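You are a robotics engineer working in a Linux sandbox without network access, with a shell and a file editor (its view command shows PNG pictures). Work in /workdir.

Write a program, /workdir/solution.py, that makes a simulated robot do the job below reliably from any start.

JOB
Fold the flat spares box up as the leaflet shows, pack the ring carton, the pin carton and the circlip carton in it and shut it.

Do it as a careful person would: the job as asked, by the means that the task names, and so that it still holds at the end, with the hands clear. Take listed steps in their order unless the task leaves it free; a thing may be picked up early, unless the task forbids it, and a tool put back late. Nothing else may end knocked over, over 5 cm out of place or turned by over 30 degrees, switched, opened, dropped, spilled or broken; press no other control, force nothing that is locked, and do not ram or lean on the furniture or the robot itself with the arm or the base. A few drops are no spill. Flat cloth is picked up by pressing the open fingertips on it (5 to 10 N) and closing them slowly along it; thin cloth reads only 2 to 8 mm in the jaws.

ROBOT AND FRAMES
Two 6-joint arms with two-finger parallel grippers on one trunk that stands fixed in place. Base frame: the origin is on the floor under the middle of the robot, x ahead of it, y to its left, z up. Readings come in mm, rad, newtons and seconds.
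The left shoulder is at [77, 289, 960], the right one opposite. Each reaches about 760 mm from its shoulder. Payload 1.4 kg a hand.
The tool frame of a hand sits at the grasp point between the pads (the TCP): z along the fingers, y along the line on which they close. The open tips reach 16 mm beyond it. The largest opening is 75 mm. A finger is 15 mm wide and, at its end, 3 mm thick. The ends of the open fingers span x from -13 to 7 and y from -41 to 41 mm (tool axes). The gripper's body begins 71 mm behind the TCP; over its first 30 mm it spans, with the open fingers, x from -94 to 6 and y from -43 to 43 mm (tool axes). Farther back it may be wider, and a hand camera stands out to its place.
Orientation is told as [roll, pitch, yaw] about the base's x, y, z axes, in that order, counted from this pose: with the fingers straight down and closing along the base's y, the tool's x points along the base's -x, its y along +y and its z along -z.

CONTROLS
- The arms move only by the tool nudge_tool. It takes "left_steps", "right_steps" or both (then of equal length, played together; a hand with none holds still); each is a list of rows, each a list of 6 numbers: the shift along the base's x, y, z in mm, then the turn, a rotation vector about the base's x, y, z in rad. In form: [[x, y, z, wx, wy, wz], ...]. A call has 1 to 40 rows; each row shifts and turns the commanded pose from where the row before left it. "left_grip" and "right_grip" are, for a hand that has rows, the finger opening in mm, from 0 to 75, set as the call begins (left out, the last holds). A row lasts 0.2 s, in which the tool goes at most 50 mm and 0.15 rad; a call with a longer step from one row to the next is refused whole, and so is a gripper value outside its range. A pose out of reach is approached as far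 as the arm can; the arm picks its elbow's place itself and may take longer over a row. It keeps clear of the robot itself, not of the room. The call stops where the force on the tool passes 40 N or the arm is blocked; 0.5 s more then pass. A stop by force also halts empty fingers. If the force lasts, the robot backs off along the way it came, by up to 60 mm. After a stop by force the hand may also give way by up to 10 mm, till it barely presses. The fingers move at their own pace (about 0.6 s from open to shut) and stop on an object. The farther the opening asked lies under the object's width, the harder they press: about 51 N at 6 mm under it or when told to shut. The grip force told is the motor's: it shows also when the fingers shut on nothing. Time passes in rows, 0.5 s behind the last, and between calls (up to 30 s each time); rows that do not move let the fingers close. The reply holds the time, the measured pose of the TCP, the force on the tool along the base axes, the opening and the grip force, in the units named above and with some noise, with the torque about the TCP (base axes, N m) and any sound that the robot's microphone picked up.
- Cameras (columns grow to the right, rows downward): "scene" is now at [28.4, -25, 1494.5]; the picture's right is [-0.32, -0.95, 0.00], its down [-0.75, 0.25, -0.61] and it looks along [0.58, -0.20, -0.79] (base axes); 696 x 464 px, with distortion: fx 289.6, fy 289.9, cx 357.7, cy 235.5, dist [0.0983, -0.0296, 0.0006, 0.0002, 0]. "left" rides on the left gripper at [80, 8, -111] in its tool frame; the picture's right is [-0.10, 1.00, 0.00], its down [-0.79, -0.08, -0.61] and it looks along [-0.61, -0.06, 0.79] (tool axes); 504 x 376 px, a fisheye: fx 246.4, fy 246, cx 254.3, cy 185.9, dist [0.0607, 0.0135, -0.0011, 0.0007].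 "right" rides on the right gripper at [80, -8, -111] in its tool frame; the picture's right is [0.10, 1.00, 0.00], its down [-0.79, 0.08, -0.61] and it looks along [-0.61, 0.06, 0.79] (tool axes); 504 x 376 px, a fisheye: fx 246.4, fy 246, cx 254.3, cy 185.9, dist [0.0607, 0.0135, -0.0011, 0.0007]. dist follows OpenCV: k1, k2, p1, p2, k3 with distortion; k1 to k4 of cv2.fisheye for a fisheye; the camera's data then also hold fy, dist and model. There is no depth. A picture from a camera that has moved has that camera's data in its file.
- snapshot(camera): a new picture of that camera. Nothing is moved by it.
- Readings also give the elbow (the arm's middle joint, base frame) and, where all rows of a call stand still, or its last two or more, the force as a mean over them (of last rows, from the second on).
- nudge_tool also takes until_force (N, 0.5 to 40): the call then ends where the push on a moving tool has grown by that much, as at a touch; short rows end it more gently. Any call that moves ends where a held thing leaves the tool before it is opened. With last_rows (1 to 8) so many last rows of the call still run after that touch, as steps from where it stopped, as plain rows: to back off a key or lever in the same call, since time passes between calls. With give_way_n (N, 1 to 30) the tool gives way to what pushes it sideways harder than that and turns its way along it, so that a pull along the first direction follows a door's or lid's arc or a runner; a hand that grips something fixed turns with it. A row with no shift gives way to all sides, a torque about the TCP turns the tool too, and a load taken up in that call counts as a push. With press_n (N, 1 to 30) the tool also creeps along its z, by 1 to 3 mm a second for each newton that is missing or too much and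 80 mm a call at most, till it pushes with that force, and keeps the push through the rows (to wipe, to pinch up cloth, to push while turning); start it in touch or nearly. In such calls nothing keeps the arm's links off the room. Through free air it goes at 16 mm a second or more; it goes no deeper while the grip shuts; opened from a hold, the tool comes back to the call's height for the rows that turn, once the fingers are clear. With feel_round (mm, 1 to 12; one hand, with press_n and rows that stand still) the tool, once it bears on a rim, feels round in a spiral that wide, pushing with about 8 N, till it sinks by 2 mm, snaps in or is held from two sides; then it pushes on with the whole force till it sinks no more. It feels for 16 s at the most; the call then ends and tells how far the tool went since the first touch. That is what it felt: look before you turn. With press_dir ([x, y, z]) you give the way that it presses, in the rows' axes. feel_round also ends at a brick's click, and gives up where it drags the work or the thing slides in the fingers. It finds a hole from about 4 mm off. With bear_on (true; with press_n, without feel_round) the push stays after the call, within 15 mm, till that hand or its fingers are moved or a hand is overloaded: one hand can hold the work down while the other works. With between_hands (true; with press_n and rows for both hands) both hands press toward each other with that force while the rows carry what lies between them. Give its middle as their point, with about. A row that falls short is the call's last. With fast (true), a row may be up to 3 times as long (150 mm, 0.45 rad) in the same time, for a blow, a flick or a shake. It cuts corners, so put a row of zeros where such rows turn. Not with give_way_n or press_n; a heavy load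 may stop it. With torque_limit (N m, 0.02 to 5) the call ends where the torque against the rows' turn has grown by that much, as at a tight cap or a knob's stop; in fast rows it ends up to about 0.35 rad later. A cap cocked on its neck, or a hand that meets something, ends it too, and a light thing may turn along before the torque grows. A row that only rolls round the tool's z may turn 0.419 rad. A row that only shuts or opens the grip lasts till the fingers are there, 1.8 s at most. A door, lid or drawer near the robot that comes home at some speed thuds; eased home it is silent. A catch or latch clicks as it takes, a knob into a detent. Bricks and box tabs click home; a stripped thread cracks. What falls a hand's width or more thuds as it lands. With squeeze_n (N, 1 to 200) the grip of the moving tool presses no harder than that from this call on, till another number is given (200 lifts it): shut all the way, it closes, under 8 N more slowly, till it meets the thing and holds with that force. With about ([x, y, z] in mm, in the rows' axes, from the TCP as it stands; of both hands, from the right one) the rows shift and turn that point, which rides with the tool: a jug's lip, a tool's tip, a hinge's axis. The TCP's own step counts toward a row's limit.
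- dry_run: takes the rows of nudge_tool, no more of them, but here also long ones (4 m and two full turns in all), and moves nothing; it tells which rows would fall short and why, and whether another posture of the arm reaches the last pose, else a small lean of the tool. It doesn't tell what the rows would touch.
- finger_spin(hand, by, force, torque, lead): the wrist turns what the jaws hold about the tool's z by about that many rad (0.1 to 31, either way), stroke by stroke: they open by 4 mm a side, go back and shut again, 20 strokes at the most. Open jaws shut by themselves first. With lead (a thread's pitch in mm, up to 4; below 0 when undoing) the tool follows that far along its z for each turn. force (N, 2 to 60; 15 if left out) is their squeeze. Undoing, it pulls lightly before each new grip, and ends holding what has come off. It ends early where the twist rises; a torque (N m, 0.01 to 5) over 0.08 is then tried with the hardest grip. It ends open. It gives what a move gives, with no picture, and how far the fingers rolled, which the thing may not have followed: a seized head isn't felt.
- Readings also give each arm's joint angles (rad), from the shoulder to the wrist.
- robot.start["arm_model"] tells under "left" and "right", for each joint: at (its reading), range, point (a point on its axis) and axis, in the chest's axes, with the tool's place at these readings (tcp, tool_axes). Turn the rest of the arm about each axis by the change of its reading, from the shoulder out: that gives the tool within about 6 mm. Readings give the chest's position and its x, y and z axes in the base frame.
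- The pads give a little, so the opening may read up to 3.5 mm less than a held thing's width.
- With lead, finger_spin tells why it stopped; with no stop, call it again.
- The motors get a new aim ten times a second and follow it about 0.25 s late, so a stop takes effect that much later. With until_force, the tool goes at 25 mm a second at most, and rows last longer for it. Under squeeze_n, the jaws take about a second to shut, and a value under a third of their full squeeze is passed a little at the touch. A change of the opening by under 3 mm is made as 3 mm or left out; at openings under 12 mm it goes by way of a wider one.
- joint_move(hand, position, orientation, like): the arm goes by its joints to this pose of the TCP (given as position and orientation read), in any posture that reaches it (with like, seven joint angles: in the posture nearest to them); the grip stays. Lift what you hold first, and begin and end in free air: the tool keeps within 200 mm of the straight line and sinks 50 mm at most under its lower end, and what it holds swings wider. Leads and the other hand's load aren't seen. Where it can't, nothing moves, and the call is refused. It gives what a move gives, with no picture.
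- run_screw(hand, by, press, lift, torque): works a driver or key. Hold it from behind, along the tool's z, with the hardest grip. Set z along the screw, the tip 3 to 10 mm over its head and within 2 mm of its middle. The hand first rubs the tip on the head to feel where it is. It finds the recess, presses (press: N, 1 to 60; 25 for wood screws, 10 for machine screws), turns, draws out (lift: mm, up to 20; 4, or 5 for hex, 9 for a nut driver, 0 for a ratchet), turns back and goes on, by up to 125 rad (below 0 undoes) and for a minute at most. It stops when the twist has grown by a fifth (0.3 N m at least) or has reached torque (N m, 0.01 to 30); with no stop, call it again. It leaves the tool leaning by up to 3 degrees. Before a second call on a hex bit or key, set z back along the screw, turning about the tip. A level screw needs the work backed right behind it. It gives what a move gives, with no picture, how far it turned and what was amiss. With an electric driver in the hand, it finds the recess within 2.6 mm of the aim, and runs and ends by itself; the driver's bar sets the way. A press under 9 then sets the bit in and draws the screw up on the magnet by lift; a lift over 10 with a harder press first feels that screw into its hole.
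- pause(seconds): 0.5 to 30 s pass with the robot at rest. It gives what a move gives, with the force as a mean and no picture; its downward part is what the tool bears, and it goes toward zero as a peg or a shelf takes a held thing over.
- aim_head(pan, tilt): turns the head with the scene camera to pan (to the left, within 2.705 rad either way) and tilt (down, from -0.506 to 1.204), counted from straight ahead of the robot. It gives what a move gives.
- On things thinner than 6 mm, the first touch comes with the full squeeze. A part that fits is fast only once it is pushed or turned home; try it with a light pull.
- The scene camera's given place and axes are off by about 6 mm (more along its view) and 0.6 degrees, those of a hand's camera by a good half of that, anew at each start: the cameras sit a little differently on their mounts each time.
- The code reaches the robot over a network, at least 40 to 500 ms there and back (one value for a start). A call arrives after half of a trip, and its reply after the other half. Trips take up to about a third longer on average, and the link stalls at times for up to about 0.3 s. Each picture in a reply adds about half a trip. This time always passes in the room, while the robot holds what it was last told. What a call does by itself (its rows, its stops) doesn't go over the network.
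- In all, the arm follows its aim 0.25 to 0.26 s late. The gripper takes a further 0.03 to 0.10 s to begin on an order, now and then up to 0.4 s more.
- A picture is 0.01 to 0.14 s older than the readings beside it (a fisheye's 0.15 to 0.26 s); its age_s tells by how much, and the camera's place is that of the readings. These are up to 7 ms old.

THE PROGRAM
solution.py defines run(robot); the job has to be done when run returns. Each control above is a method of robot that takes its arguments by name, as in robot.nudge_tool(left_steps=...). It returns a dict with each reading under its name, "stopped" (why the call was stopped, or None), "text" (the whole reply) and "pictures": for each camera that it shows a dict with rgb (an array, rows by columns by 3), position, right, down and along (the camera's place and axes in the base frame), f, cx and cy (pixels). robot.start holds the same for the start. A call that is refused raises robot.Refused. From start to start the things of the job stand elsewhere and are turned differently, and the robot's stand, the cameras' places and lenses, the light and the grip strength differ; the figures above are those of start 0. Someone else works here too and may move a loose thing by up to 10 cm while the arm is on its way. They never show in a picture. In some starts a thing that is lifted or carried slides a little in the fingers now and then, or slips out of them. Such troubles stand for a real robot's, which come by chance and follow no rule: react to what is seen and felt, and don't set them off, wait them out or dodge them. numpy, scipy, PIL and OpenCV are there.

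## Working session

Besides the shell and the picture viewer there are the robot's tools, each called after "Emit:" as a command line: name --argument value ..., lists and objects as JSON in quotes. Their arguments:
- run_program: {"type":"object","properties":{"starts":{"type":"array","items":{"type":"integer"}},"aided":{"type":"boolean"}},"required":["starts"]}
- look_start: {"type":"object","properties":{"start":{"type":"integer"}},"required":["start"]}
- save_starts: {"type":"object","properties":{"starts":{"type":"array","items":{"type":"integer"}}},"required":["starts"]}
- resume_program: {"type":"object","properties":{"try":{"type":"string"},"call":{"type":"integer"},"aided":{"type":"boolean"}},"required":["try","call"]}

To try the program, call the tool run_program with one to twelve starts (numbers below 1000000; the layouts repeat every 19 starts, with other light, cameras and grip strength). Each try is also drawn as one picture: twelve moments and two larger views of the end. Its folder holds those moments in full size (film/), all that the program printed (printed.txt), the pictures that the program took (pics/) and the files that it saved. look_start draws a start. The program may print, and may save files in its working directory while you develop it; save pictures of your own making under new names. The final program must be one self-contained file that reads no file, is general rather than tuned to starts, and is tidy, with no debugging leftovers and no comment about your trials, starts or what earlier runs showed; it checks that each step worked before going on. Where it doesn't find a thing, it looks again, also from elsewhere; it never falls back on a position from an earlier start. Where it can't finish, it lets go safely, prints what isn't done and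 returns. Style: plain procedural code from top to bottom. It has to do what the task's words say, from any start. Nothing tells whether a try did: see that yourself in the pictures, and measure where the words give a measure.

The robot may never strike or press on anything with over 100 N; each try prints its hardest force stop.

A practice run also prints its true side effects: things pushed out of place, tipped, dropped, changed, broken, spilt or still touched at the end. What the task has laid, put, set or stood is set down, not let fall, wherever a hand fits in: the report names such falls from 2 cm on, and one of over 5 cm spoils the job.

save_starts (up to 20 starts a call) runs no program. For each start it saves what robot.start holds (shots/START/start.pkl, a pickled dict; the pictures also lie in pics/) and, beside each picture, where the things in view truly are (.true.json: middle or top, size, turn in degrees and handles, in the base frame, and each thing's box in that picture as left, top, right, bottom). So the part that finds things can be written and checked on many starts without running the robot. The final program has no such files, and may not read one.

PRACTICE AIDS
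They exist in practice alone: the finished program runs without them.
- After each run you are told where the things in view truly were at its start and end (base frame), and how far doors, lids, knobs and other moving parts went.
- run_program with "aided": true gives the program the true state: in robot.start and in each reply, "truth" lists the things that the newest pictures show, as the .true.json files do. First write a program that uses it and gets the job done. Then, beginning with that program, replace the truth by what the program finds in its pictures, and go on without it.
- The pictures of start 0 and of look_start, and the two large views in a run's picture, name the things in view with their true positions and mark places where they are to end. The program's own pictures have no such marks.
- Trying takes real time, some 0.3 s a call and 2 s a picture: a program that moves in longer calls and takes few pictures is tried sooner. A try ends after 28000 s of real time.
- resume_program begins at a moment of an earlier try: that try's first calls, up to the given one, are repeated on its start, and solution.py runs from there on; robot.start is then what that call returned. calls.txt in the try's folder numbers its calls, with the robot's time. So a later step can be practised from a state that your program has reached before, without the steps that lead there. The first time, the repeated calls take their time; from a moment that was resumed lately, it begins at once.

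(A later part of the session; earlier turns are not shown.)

```bash
cd /workdir; ls; wc -l src/*.py dev/common.py; cat src/a_base.py src/b_state.py src/c_vision.py
```

```text
build.py
dev
p
pics
runs
shots
solution.py
src
start0
   301 src/a_base.py
   203 src/b_state.py
   221 src/c_vision.py
   149 src/d_things.py
   186 src/e_motion.py
   205 src/f_clear.py
   109 src/g_survey.py
   167 src/h_hold.py
   263 src/i_fold.py
   174 src/j_slide.py
   221 src/k_walls.py
   180 src/l_lid.py
   154 src/m_pack.py
   193 src/n_shut.py
    89 src/z_dev.py
    57 dev/common.py
  2872 total
"""Folds a flat mailer box, packs three cartons in it and shuts it.

Lengths are in mm and angles in rad unless a name says otherwise. A pose is a
pair (position, rotation matrix) in the robot's base frame. The box frame has
its origin in the middle of the floor panel, u along the creases of the front
and back walls, v toward the lid and w up.
"""
from types import SimpleNamespace

import cv2
import numpy as np
from scipy.spatial.transform import Rotation

HANDS = ("left", "right")
OTHER = {"left": "right", "right": "left"}
EX, EY, EZ = np.eye(3)
DOWN = np.diag([-1.0, 1.0, -1.0])
DEG = np.pi / 180


class Failed(Exception):
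    """A step of the job could not be done."""


# ---------------------------------------------------------------- geometry

def unit(v):
    v = np.asarray(v, float)
    return v / np.maximum(np.linalg.norm(v, axis=-1, keepdims=True), 1e-12)


def turn(rotvec):
    return Rotation.from_rotvec(rotvec).as_matrix()


def turn_between(start, end):
    return Rotation.from_matrix(end @ np.swapaxes(start, -1, -2)).as_rotvec()


def spin(axis, angle):
    """Rotation matrices about base axis 0, 1 or 2."""
    angle = np.asarray(angle, float)
    i, j = (axis + 1) % 3, (axis + 2) % 3
    m = np.zeros(angle.shape + (3, 3))
    m[..., axis, axis] = 1
    m[..., i, i] = m[..., j, j] = np.cos(angle)
    m[..., j, i] = np.sin(angle)
    m[..., i, j] = -np.sin(angle)
    return m


def place(pose, points):
    return np.asarray(points, float) @ pose[1].T + pose[0]


def local(pose, points):
    return (np.asarray(points, float) - pose[0]) @ pose[1]


def turned(rot, points):
    return np.einsum("...ij,nj->...ni", rot, points)


def heading_of(way):
    return np.arctan2(way[1], way[0])


def between(table, at):
    """Rows of a table at fractional indices."""
    return np.stack([np.interp(at, np.arange(len(table)), column) for column in table.T], -1)


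def wrap(angle):
    return (angle + np.pi) % (2 * np.pi) - np.pi


def project(lens, pose, points):
    """Pixels of base-frame points for a camera at pose."""
    q = local(pose, points)
    d = lens["dist"]
    if lens["model"] == "fisheye":
        r = np.hypot(q[..., 0], q[..., 1])
        angle = np.minimum(np.arctan2(r, q[..., 2]), 1.9)
        t = angle ** 2
        scale = angle * (1 + t * (d[0] + t * (d[1] + t * (d[2] + t * d[3])))) / np.maximum(r, 1e-9)
        x, y = q[..., 0] * scale, q[..., 1] * scale
    else:
        depth = np.maximum(q[..., 2], 1.0)
        a, b = q[..., 0] / depth, q[..., 1] / depth
        t = np.minimum(a * a + b * b, 3.0)
        k = 1 + t * (d[0] + t * (d[1] + t * d[4]))
        x = a * k + 2 * d[2] * a * b + d[3] * (t + 2 * a * a)
        y = b * k + 2 * d[3] * a * b + d[2] * (t + 2 * b * b)
    return np.stack([lens["f"] * x + lens["cx"], lens["fy"] * y + lens["cy"]], -1)


def told_pose(picture):
    u, _, vt = np.linalg.svd(np.array([picture[k] for k in ("right", "down", "along")], float).T)
    return np.array(picture["position"], float), u @ vt


# ---------------------------------------------------------------- the arms

ARM_BASE = {"left": np.array([60.0, 300.0, 960.0]), "right": np.array([60.0, -300.0, 960.0])}
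SHOULDER, UPPER_ARM, WRIST_DROP = 20.0, 264.0, 74.0
FOREARM = np.array([245.0, 0.0, 60.0])
WRIST_IN_TOOL = np.array([-44.0, 0.0, -166.3])
JOINT_LOW = np.array([-2.5, -1.536, 0.035, -1.536, -1.536, -2.059])
JOINT_HIGH = np.array([2.5, 2.059, 3.054, 1.536, 1.536, 2.059])
LINK_MASS = np.array([1.3, 0.95, 0.45, 0.4, 0.75])


def chain(hand, q):
    """Tool position and rotation, and a point on and the axis of each joint."""
    q = np.asarray(q, float)
    yaw = spin(2, q[..., 0])
    fore = q[..., 1] + q[..., 2] - np.pi / 2
    pitch = yaw @ spin(1, fore + q[..., 3] - np.pi / 2)
    side = pitch @ spin(0, q[..., 4])
    rot = side @ spin(2, q[..., 5]) @ DOWN
    shoulder = ARM_BASE[hand] + yaw[..., 0] * SHOULDER
    elbow = shoulder + (yaw @ spin(1, q[..., 1]))[..., 2] * UPPER_ARM
    knuckle = elbow + yaw @ spin(1, fore) @ FOREARM
    wrist = knuckle - pitch[..., 2] * WRIST_DROP
    points = np.stack([ARM_BASE[hand] + 0 * wrist, shoulder, elbow, knuckle, wrist, wrist], -2)
    axes = np.stack([yaw[..., 2], yaw[..., 1], yaw[..., 1], yaw[..., 1], pitch[..., 0], side[..., 2]], -2)
    return wrist - rot @ WRIST_IN_TOOL, rot, points, axes


def solve_joints(hand, position, rot):
    """Joint angles for tool poses, and how far (rad) they stay inside their ranges."""
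    wrist = position + rot @ WRIST_IN_TOOL - ARM_BASE[hand]
    q0 = np.arctan2(wrist[..., 1], wrist[..., 0])
    m = spin(2, -q0) @ rot @ DOWN
    q4 = -np.arcsin(np.clip(m[..., 1, 2], -1, 1))
    pitch = np.arctan2(m[..., 0, 2], m[..., 2, 2])
    q5 = np.arctan2(m[..., 1, 0], m[..., 1, 1])
    r = np.hypot(wrist[..., 0], wrist[..., 1]) - SHOULDER + WRIST_DROP * np.sin(pitch)
    z = wrist[..., 2] + WRIST_DROP * np.cos(pitch)
    fore = np.linalg.norm(FOREARM)
    cos_bend = (r * r + z * z - UPPER_ARM ** 2 - fore ** 2) / (2 * UPPER_ARM * fore)
    bend = np.arccos(np.clip(cos_bend, -1, 1))
    q1 = np.arctan2(r, z) - np.arctan2(fore * np.sin(bend), UPPER_ARM + fore * np.cos(bend))
    q2 = bend + np.arctan2(FOREARM[2], FOREARM[0])
    q = np.stack([q0, q1, q2, pitch - q1 - q2 + np.pi, q4, q5], -1)
    room = np.minimum(q - JOINT_LOW, JOINT_HIGH - q).min(-1)
    return q, np.minimum(room, bend - 0.2 - np.maximum(cos_bend - 1, 0) * 3)


def gravity_load(hand, q):
    """Rough torque (N m) of the arm's weight about each joint."""
    tool, _, points, axes = chain(hand, q)
    ends = np.concatenate([points[..., 1:5, :], (0.75 * points[..., 5, :] + 0.25 * tool)[..., None, :],
                           (0.45 * points[..., 5, :] + 0.55 * tool)[..., None, :]], -2)
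    middles = (ends[..., :-1, :] + ends[..., 1:, :]) / 2
    lever = middles[..., None, :, :] - points[..., :, None, :]
    carried = np.arange(1, 6)[None, :] >= np.arange(6)[:, None]
    moment = (lever * (carried * LINK_MASS)[..., None]).sum(-2)
    return -9.81e-3 * (moment[..., 1] * axes[..., 0] - moment[..., 0] * axes[..., 1])


def twist_matrix(points, axes, at):
    """Shift and turn of the point at for a unit turn about each axis."""
    return np.vstack([np.cross(axes, at - points).T, axes.T])


# The hand, in tool axes. A finger is a claw: rows give z, its x from and to, and its thickness.
FINGER = np.array([[16, -5, 6, 2.5], [8, -11, 6.7, 3.5], [0, -18, 7.3, 6], [-10, -27, 8, 8.5], [-22, -37, 9, 12],
                   [-40, -55, 10.5, 19], [-50, -75, 11.5, 24], [-62, -94, 12, 25]])
TIP = np.array([0.5, 0.0, 16.0])


def finger_points(opening, side):
    z = np.array([16, 12, 8, 4, 0, -5, -10, -16, -22, -28, -34, -40, -45, -50, -56, -62.0])
    back, front, thick = (np.interp(-z, -FINGER[:, 0], FINGER[:, k]) for k in (1, 2, 3))
    return np.array([[x, side * (opening / 2 + y), z[i]] for i in range(len(z))
                     for x in np.linspace(back[i], front[i], 2 + int((front[i] - back[i]) / 25))
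                     for y in (0, thick[i])])


def grid_points(xs, ys, zs):
    return np.stack(np.meshgrid(xs, ys, zs), -1).reshape(-1, 3).astype(float)


PALM = grid_points(np.linspace(-94, 15, 5), np.linspace(-48, 48, 5), [-63, -92])
BARREL = np.array([[-44 + 32 * np.cos(a), 32 * np.sin(a), z]
                   for a in np.arange(8) * np.pi / 4 for z in (-120, -160, -195)])
CAMERA_BODY = np.vstack([grid_points([68, 108], [-25, 25], [-102, -142]), grid_points([15, 40], [-6, 6], [-120])])


def hand_parts(opening):
    return [finger_points(opening, 1), finger_points(opening, -1), PALM, BARREL, CAMERA_BODY]


# ---------------------------------------------------------------- the box

HALF_CARD = 1.5
WALL_U, WALL_V, WALL_H = 96.5, 71.5, 48.1


def mirrored(half):
    return half + [(-u, v) for u, v in half[::-1]]


def box_panels():
    """Name, parent, a point of its crease, the way it extends from there, and its flat outline."""
    panels = [("floor", None, (0, 0), (0, 0), mirrored([(96.5, -71.5), (96.5, 71.5)]))]
    for s, tag in ((-1, "-"), (1, "+")):
        side = [(96.5, -68.3), (144.6, -68.3), (144.6, 68.3), (96.5, 68.3)]
        front = [(99.8, -68.3), (99.8, -126.8), (132, -126.8), (142.7, -107), (142.7, -68.3)]
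        back = [(99.8, 68.3), (142.4, 68.3), (142.4, 105), (132.2, 124), (99.8, 124)]
        panels += [("side" + tag, "floor", (s * 96.5, 0), (s, 0), [(s * u, v) for u, v in side]),
                   ("front ear" + tag, "side" + tag, (0, -68.3), (0, -1), [(s * u, v) for u, v in front]),
                   ("back ear" + tag, "side" + tag, (0, 68.3), (0, 1), [(s * u, v) for u, v in back])]
    panels += [("front", "floor", (0, -71.5), (0, -1), mirrored([(97.8, -119.6), (97.8, -71.5)])),
               ("rim", "front", (0, -119.6), (0, -1), mirrored([(94, -126.6), (94, -119.6)])),
               ("inner", "rim", (0, -126.6), (0, -1), mirrored([(91, -170.6), (94, -126.6)])),
               ("back", "floor", (0, 71.5), (0, 1), mirrored([(96, 71.5), (96, 119.6)])),
               ("lid", "back", (0, 119.6), (0, 1), mirrored([(92, 119.6), (92, 252.6)])),
               ("flap", "lid", (0, 252.6), (0, 1), mirrored([(86, 252.6), (75.5, 292)]))]
    wing = [(92, 127), (104, 130.5), (112, 138.3), (122, 152.3), (131.4, 171), (131.4, 231), (92, 245)]
    for s, tag in ((-1, "-"), (1, "+")):
        panels.append(("wing" + tag, "lid", (s * 92, 0), (s, 0), [(s * u, v) for u, v in wing]))
    names = [p[0] for p in panels]
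    made = []
    for name, parent, point, way, outline in panels:
        corners = np.array(outline, float)
        ahead = np.roll(corners, -1, 0) - corners
        normals = unit(ahead[:, ::-1] * [1, -1])
        normals *= np.sign(((corners - corners.mean(0)) * normals).sum(1))[:, None]
        index = len(made)
        made.append(SimpleNamespace(
            name=name, parent=names.index(parent) if parent else -1, point=np.array([*point, 0.0]),
            way=np.array([*way, 0.0]), axis=np.cross([*way, 0.0], EZ), corners=corners, normals=normals,
            limits=(corners * normals).sum(1),
            line=(made[names.index(parent)].line + [index]) if parent else []))
    return made


PANELS = box_panels()
INDEX = {p.name: i for i, p in enumerate(PANELS)}
TAG = {-1: "-", 1: "+"}
MOVED_BY = np.array([[k in p.line for k in range(1, len(PANELS))] for p in PANELS])


def panel_poses(box, folds):
    """Pose of every panel's flat coordinates; folds has the crease angle of each panel but the floor."""
    poses = [box]
    for panel, angle in zip(PANELS[1:], folds):
        rot = turn(panel.axis * angle)
        parent = poses[panel.parent]
        poses.append((place(parent, panel.point - rot @ panel.point), parent[1] @ rot))
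    return poses


def outside(panel, flat_points):
    """How far points of a panel's plane lie outside its outline (below 0: inside)."""
    beyond = panel.normals @ flat_points[..., :2].reshape(-1, 2).T - panel.limits[:, None]
    return beyond.max(0).reshape(flat_points.shape[:-1])


def panel_distance(panel, pose, points):
    q = local(pose, points)
    return np.sqrt(np.maximum(outside(panel, q), 0) ** 2 + q[..., 2] ** 2) - HALF_CARD


def ray_depths(poses, eye, points, grow=0.0):
    """For each panel, where the rays from eye meet it, as a share of the way to points."""
    depths = np.full((len(PANELS), len(points)), np.inf)
    for k, (panel, pose) in enumerate(zip(PANELS, poses)):
        start = local(pose, eye)
        way = (points - eye) @ pose[1]
        share = -start[2] / np.where(np.abs(way[:, 2]) < 1e-9, 1e-9, way[:, 2])
        hit = (share > 0) & (outside(panel, start + way * share[:, None]) < grow)
        depths[k, hit] = share[hit]
    return depths


def outline_samples(step=5.0):
    """Points on the panels' edges: panel, place, outward normal, and whether the edge is a crease."""
    rows = []
    for k, panel in enumerate(PANELS):
        for a, b, normal in zip(panel.corners, np.roll(panel.corners, -1, 0), panel.normals):
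            length = np.linalg.norm(b - a)
            beyond = (a + b) / 2 + 0.5 * normal
            own = k > 0 and outside(PANELS[panel.parent], beyond) < 0
            if any(c.parent == k and outside(c, beyond) < 0 for c in PANELS) or length < 9:
                continue
            for s in np.linspace(3, length - 3, max(2, int(length / step))):
                p = a + (b - a) * s / length
                if panel.name == "inner" and normal[1] < -0.9:
                    if min(abs(abs(p[0]) - 35.5), abs(abs(p[0]) - 68.5)) < 3:
                        continue
                    p = p - [0, 3.1 * (35.5 < abs(p[0]) < 68.5)]
                rows.append([k, *p, 0, *normal, 0, own])
    rows = np.array(rows)
    return SimpleNamespace(panel=rows[:, 0].astype(int), at=rows[:, 1:4], normal=rows[:, 4:7], crease=rows[:, 7] > 0)


EDGES = outline_samples()

# ---------------------------------------------------------------- what is known
# One Kalman filter holds the box's pose, its crease angles, the head camera's error and, for each
# arm, the errors that lie between its motors' readings and its true hand and camera.

FOLDS, HEAD = slice(6, 20), slice(20, 26)
STAND = [0, 1, 5]  # the box's x, y and yaw
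JOINT_TERMS = 7
ARM_SPREAD = np.concatenate([
    [.015, .015, .015, .04, .04, .04], [.002, .002, .002, .003, .003, .003], [.008] * 6, [.008] * 6,
    [0, .001, .002, .01, .02, .02], [.002, .001, .001, .002, .002, .003], [0, 0, 0, .003, .003, .003],
    [3, 3, 3, .006, .006, .006], [2.5, 2.5, 2.5, .005, .005, .005]]) + 1e-6
ARM = {hand: slice(26 + i * len(ARM_SPREAD), 26 + (i + 1) * len(ARM_SPREAD)) for i, hand in enumerate(HANDS)}
HOME_JOINTS = np.array([0.0, 0.5, 1.6, 0.8, 0.0, 0.0])
TABLE_GUESS = 740.0
JOINT_LAG = np.array([.007, .006, .016, .016, .014, .013])
LAG_PER_LOAD = np.array([0, .0019, 0, .003, 0, 0])
JOINT_STIFFNESS = np.array([80.0, 80.0, 80.0, 10.0, 10.0, 10.0])  # N m per rad between aim and reading
JOINT_FLEX = np.array([.0006, .0006, .0012, .008, .009, .009])     # rad per N m between reading and link


def told_tool(reply, hand):
    rot = Rotation.from_euler("xyz", reply[hand + "_orientation"]).as_matrix() @ DOWN
    return np.array(reply[hand + "_position"], float), rot


def new_job(robot):
    start = robot.start
    spread = np.concatenate([[1, 1, 15, 1e-4, 1e-4, 1e-2], [1e-3] * 14, [4, 4, 6, .008, .008, .008],
                             ARM_SPREAD, ARM_SPREAD])
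    job = SimpleNamespace(robot=robot, x=np.zeros(len(spread)), cov=np.diag(spread ** 2), arms={}, reply=start,
                          cartons={}, packed={}, leaflet=(np.array([3000.0, 0, 0]), np.eye(3)), table=None,
< truncated lines 360-457 >
..., tip)


def motor_joints(job, hand, position, rot):
    """The joint readings at which the true hand has these poses, and their room to the joints' ends."""
    joints, foot, _ = arm_errors(job, hand)
    lean = (ARM_BASE[hand] + foot[:3], turn(foot[3:]))
    true, room = solve_joints(hand, local(lean, position) + ARM_BASE[hand], lean[1].T @ rot)
    q = true - joints[0]
    q = true - (joint_terms(hand, q, 0.0) * joints).sum(-2)
    slack = np.minimum(np.minimum(q - JOINT_LOW, JOINT_HIGH - q).min(-1), q[..., 2] - 0.44)
    return q, np.where(room < -0.1, room, slack)


def camera_mount(job, hand):
    mount, error = job.arms[hand].mount, arm_errors(job, hand)[2]
    return mount[0] + error[:3], turn(error[3:]) @ mount[1]


def camera_state(job, name, picture):
    """The camera's true pose, and how a change of the filter's state shifts and turns it."""
    told = told_pose(picture)
    slope = np.zeros((6, len(job.x)))
    if name == "scene":
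        error = job.x[HEAD]
        slope[:, HEAD] = np.kron(np.eye(2), told[1])
        return (place(told, error[:3]), told[1] @ turn(error[3:])), slope
    arm = job.arms[name]
    rot = told[1] @ arm.mount[1].T
    q = solve_joints(name, told[0] - rot @ arm.mount[0], rot)[0]
    position, rot, points, axes = true_chain(job, name, q, arm.way)
    mount = camera_mount(job, name)
    eye = place((position, rot), mount[0])
    twist = twist_matrix(points, axes, eye)
    foot = np.hstack([np.eye(6)[:, :3], twist_matrix(ARM_BASE[name], np.eye(3), eye)])
    slope[:, ARM[name]] = np.hstack([twist * term for term in joint_terms(name, q, arm.way)]
                                    + [foot, np.kron(np.eye(2), rot)])
    return (eye, rot @ mount[1]), slope


def absorb(job, slope, prior, change, posterior):
    """Takes into the filter what a fit found out about the quantities slope @ state."""
    gain = np.linalg.solve(prior, slope @ job.cov).T
    job.x = job.x + gain @ change
    job.cov = job.cov - gain @ (prior - posterior) @ gain.T
    job.cov = (job.cov + job.cov.T) / 2


def take_reply(job, reply):
    job.reply = reply
    job.clicks += sum(line.count("click") for line in reply["text"].splitlines() if line.startswith("heard"))
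    for hand in HANDS:
        arm = job.arms[hand]
        q = solve_joints(hand, *told_tool(reply, hand))[0]
        keep = np.exp(-np.linalg.norm(q - arm.q) ** 1.5 / 0.8)
        i = np.arange(6, 12) + ARM[hand].start
        job.x[i] *= keep
        job.cov[i, :] *= keep
        job.cov[:, i] *= keep
        job.cov[i, i] += (1 - keep ** 2) * ARM_SPREAD[6:12] ** 2
        arm.q, arm.opening = q, reply[hand + "_grip_width"]


def arm_shapes(job, hand):
    """Point clouds whose hulls cover the hand and the arm's links."""
    arm = job.arms[hand]
    position, rot, points, axes = true_chain(job, hand, arm.q, arm.way)
    ball = unit(grid_points([-1, 0, 1], [-1, 0, 1], [-1, 0, 1]))
    links = [np.concatenate([a + (b - a) * s + ball * radius for s in np.linspace(0, 1, 4)])
             for a, b, radius in ((points[0] - [0, 0, 60], points[1], 60), (points[1], points[2], 58),
                                  (points[2], points[3], 62), (points[3], points[4], 62),
                                  (points[4], points[4] + 80 * axes[4], 38))]
    return [place((position, rot), part) for part in hand_parts(arm.opening)] + links


# ---------------------------------------------------------------- seeing the box

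SHELF = grid_points(np.linspace(20, 165, 4), np.linspace(-420, 420, 9), [860, 900])


def take_picture(job, name):
    return job.robot.snapshot(camera=name)["pictures"][name]


def colour_maps(picture):
    """Warmth (log of red over blue) and log brightness."""
    rgb = cv2.GaussianBlur(picture["rgb"].astype(np.float32), (0, 0), 0.7) + 6
    return np.log(rgb[..., 0] / rgb[..., 2]), np.log(rgb.mean(2))


def sample(image, pixels, beyond=np.nan):
    pixels = np.asarray(pixels, np.float32)
    flat = pixels.reshape(-1, pixels.shape[-2], 2) if pixels.ndim > 2 else pixels[None]
    if flat.size == 0:
        return np.zeros(pixels.shape[:-1], np.float32)
    values = cv2.remap(image, flat, None, cv2.INTER_LINEAR, borderMode=cv2.BORDER_CONSTANT, borderValue=beyond)
    return values.reshape(pixels.shape[:-1] + image.shape[2:])


def robot_mask(job, name, picture, camera):
    """1 where the robot may hide the scene, or the lens gives no picture."""
    mask = np.zeros(picture["rgb"].shape[:2], np.uint8)
    shapes = [SHELF] if name == "scene" else []
    for hand in HANDS:
        parts = arm_shapes(job, hand)
        shapes += parts[:3] if hand == name else parts
    for points in shapes:
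        points = points[unit(local(camera, points))[:, 2] > (0.3 if name == "scene" else 0.05)]
        if len(points) > 2:
            cv2.fillConvexPoly(mask, cv2.convexHull(project(picture, camera, points).round().astype(np.int32)), 1)
    if name != "scene":
        rows, columns = np.indices(mask.shape)
        mask[np.hypot(columns - picture["cx"], rows - picture["cy"]) > 1.13 * picture["f"]] = 1
    size = 5 if name == "scene" else 9
    return cv2.dilate(mask, np.ones((size, size), np.uint8)).astype(np.float32)


def new_view(job, name, picture):
    camera, slope = camera_state(job, name, picture)
    warmth, light = colour_maps(picture)
    return SimpleNamespace(name=name, picture=picture, camera=camera, slope=slope, warmth=warmth, light=light,
                           mask=robot_mask(job, name, picture, camera), card=None)


def shifted_camera(camera, change):
    return camera[0] + change[:3], turn(change[3:]) @ camera[1]


def visible_edges(view, camera, poses, chosen=None):
    """Where the panels' edges lie in the picture, and whether card or background lies beyond them."""
    pick = np.arange(len(EDGES.panel)) if chosen is None else np.flatnonzero(chosen[EDGES.panel])
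    panel, crease = EDGES.panel[pick], EDGES.crease[pick]
    rots = np.array([p[1] for p in poses])[panel]
    points = np.array([p[0] for p in poses])[panel] + np.einsum("nij,nj->ni", rots, EDGES.at[pick])
    outward = np.einsum("nij,nj->ni", rots, EDGES.normal[pick])
    along = np.cross(rots[..., 2], outward)
    ray = unit(points - camera[0])
    facing = -(ray * rots[..., 2]).sum(1)
    across = unit(np.cross(along, ray))
    across *= np.sign((across * outward).sum(1))[:, None]
    points = points + HALF_CARD * np.where(crease[:, None], across, rots[..., 2] * np.sign(facing)[:, None])
    pixels = project(view.picture, camera, points)
    gradient = np.stack([project(view.picture, camera, points + e) - pixels for e in np.eye(3)], -1)
    normal = unit(np.einsum("nij,nj->ni", gradient, along)[:, ::-1] * [1, -1])
    scale = np.einsum("ni,nij,nj->n", normal, gradient, across)
    normal *= np.sign(scale)[:, None]
    scale = np.maximum(np.abs(scale), 0.05)
    rows = np.arange(len(pick))
    depths = ray_depths(poses, camera[0], points - across * 1.0, 1.0)
    depths[panel, rows] = np.inf
    distance = np.linalg.norm(points - camera[0], axis=1)
    seen = depths.min(0) > 1 - 5 / distance
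    depths = ray_depths(poses, camera[0], points + across * (1.5 + 2.5 / scale)[:, None])
    depths[panel, rows] = np.inf
    backed = np.isfinite(depths.min(0))
    seen &= ~(backed & (crease | (depths.min(0) < 1 + 7 / distance)))
    seen &= (sample(view.mask, pixels, 1.0) < 0.5) & (local(camera, points)[:, 2] > 20)
    seen &= np.abs(facing) * scale * 35 > 3
    return SimpleNamespace(panel=panel[seen], points=points[seen], pixels=pixels[seen], normal=normal[seen],
                           scale=scale[seen], backed=backed[seen],
                           gradient=np.einsum("ni,nij->nj", normal, gradient)[seen])


def card_warmth(view, edges):
    inside = sample(view.warmth, edges.pixels - 5 * edges.normal)
    inside = inside[np.isfinite(inside)]
    return float(np.clip(np.percentile(inside, 75), 0.22, 0.75)) if len(inside) > 10 else 0.45


def edge_strength(view, edges, reach):
    """How much each place along the edges' normals looks like the edge of card."""
    offsets = np.arange(-reach - 2.5, reach + 2.6, 0.5)
    pixels = edges.pixels[:, None] + edges.normal[:, None] * offsets[:, None]
    warmth, light = sample(view.warmth, pixels), sample(view.light, pixels)
    free = sample(view.mask, pixels, 1.0) < 0.5
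    cooler = warmth[:, 3:-7] - warmth[:, 7:-3]
    darker = light[:, 3:-7] - light[:, 7:-3]
    on_card = warmth[:, :-10] > view.card - 0.2
    off_card = warmth[:, 10:] < view.card - 0.17
    silhouette = (np.maximum(cooler, 0) + 0.6 * np.abs(darker)) * np.where(off_card, 1.0, 0.3)
    inner = np.maximum(darker, -0.7 * darker) * np.where(off_card, 0.3, 1.0)
    strength = np.where(edges.backed[:, None], inner, silhouette) * (on_card & free[:, :-10] & free[:, 10:])
    return offsets[5:-5], np.nan_to_num(strength)


def strongest(offsets, strength, spread, least):
    """For each profile the offset of the best peak near its middle, and whether there is one."""
    padded = np.pad(strength, ((0, 0), (2, 2)))
    peaks = (strength >= padded[:, 1:-3]) & (strength >= padded[:, 3:-1]) & (strength > least)
    score = peaks * np.minimum(strength, 0.35) * np.exp(-0.5 * (offsets / spread[:, None]) ** 2)
    best = score.argmax(1)
    rows = np.arange(len(best))
    near = np.stack([padded[rows, best + k] for k in range(5)], 1)
    near = np.maximum(near - 0.5 * near[:, 2:3], 1e-9)
    return offsets[best] + 0.5 * (near @ np.arange(-2, 3)) / near.sum(1), score[rows, best] > 0.1 * least


def edge_slopes(edges, camera, poses):
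    """Pixels by which each edge moves outward for a unit change of box pose, creases and camera pose."""
    g = edges.gradient
    origin, rot = poses[0]
    yaw = unit(rot[:, 0] * [1, 1, 0])
    axes = np.array([yaw, np.cross(EZ, yaw), EZ])
    pivots = np.array([place(pose, p.point) for pose, p in zip(poses[1:], PANELS[1:])])
    creases = np.array([pose[1] @ p.axis for pose, p in zip(poses[1:], PANELS[1:])])
    folds = np.einsum("nkj,nj->nk", np.cross(creases, edges.points[:, None] - pivots), g) * MOVED_BY[edges.panel]
    return np.hstack([g, np.cross(edges.points - origin, g) @ axes.T, folds,
                      -g, -np.cross(edges.points - camera[0], g)])


def fit_box(job, view):
    """Fits the box's edges to one picture. Returns the fit; absorb_fit takes it into the filter."""
    slope = np.vstack([np.eye(len(job.x))[:20], view.slope])
    jitter = [0.3] * 3 + [0.0005 if view.name == "scene" else 0.0012] * 3
    prior = slope @ job.cov @ slope.T + np.diag(np.r_[[1e-12] * 20, np.square(jitter)])
    weight = np.linalg.inv(prior)
    change, posterior, share, count = np.zeros(26), prior, 0.0, 0
    for shrink in (1.0, 0.7, 0.5, 0.3, 0.18, 0.1, 0.05, 0.0, 0.0):
        state = job.x[:20] + change[:20]
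        camera = shifted_camera(view.camera, change[20:])
        poses = panel_poses(box_pose(state), state[FOLDS])
        edges = visible_edges(view, camera, poses)
        if len(edges.panel) < 8:
            break
        view.card = card_warmth(view, edges)
        slopes = edge_slopes(edges, camera, poses)
        noise = np.hypot(0.45, 0.5 * edges.scale)
        doubt = np.sqrt(np.maximum(np.einsum("ni,ij,nj->n", slopes, shrink ** 2 * prior + posterior * (shrink < 1),
                                             slopes), 0))
        spread = np.minimum(np.hypot(doubt, 1.5 * noise), 22)
        found, ok = strongest(*edge_strength(view, edges, np.ceil(2.2 * spread.max())), spread, 0.05)
        step = np.zeros(26)
        for width in (1.5, 1.0, 0.6, 0.4):
            miss = found - slopes @ step
            tolerance = np.hypot(width * np.minimum(doubt, 22), 1.3 * noise)
            trust = ok * np.where(edges.backed, 0.5, 1.0) / (1 + (miss / tolerance) ** 2) ** 2
            trust = trust / (2.0 * np.hypot(noise, 0.25 * shrink * doubt)) ** 2
            posterior = np.linalg.inv(weight + slopes.T @ (slopes * trust[:, None]))
            step = posterior @ (slopes.T @ (trust * found) - weight @ change)
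        change = change + step
        good = ok & (np.abs(found - slopes @ step) < 2.5 * noise)
        count, share = int(good.sum()), good[~edges.backed].sum() / max((~edges.backed).sum(), 1)
    return SimpleNamespace(slope=slope, prior=prior, change=change, posterior=posterior, share=share, count=count)


def absorb_fit(job, fit):
    absorb(job, fit.slope, fit.prior, fit.change, fit.posterior)


def finger_outline(opening):
    """Points on the fingers' outline as their own camera sees it, with the edges' directions and outsides."""
    rows = []
    for side in (1, -1):
        for z in np.arange(13.0, -10, -2):
            back, front = (np.interp(-z, -FINGER[:, 0], FINGER[:, k]) for k in (1, 2))
            thick = 3 + 0.05 * (16 - z) + 0.003 * (16 - z) ** 2
            rows.append([back, side * opening / 2, z, 0.8, 0, 1, 0, -side, 0])
            rows.append([front, side * (opening / 2 + thick), z, -0.08, -side * 0.15, 1, 0, side, 0])
        for y in (1.0, 1.4, 1.8):
            rows.append([6, side * (opening / 2 + y), 16, 0, 1, 0, 0, 0, 1])
    rows = np.array(rows)
    return rows[:, :3], rows[:, 3:6], rows[:, 6:]


def fit_fingers(job, hand, picture):
    """Finds how the hand's camera sits on its mount from where it sees the open fingers."""
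    points, along, away = finger_outline(job.arms[hand].opening)
    light = np.exp(colour_maps(picture)[1])
    slope = np.eye(len(job.x))[ARM[hand]][-6:]
    prior = slope @ job.cov @ slope.T
    weight = np.linalg.inv(prior)
    change = np.zeros(6)
    for spread in (7.0, 5.0, 3.0, 2.0, 1.5, 1.5):
        camera = shifted_camera(camera_mount(job, hand), change)
        pixels = project(picture, camera, points)
        gradient = np.stack([project(picture, camera, points + e) - pixels for e in np.eye(3)], -1)
        normal = unit(np.einsum("nij,nj->ni", gradient, along)[:, ::-1] * [1, -1])
        normal *= np.sign(np.einsum("ni,nij,nj->n", normal, gradient, away))[:, None]
        g = np.einsum("ni,nij->nj", normal, gradient)
        offsets = np.arange(-2.5 * spread - 1, 2.5 * spread + 1.1, 0.5)
        profile = sample(light, pixels[:, None] + normal[:, None] * offsets[:, None])
        rise = (profile[:, 4:] - profile[:, :-4]) / 150 * (profile[:, :-4] < 120)
        found, ok = strongest(offsets[2:-2], np.nan_to_num(rise), np.full(len(points), spread), 0.1)
        slopes = np.hstack([-g, -np.cross(points - camera[0], g)])
        step = np.zeros(6)
        for tolerance in (spread, spread / 2):
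            trust = ok / (1 + ((found - slopes @ step) / tolerance) ** 2) ** 2 / 0.8 ** 2
            posterior = np.linalg.inv(weight + slopes.T @ (slopes * trust[:, None]))
            step = posterior @ (slopes.T @ (trust * found) - weight @ change)
        change = change + step
    share = (ok & (np.abs(found) < 1.2)).mean()
    if share > 0.7:
        absorb(job, slope, prior, change, posterior)
    return share > 0.7
```

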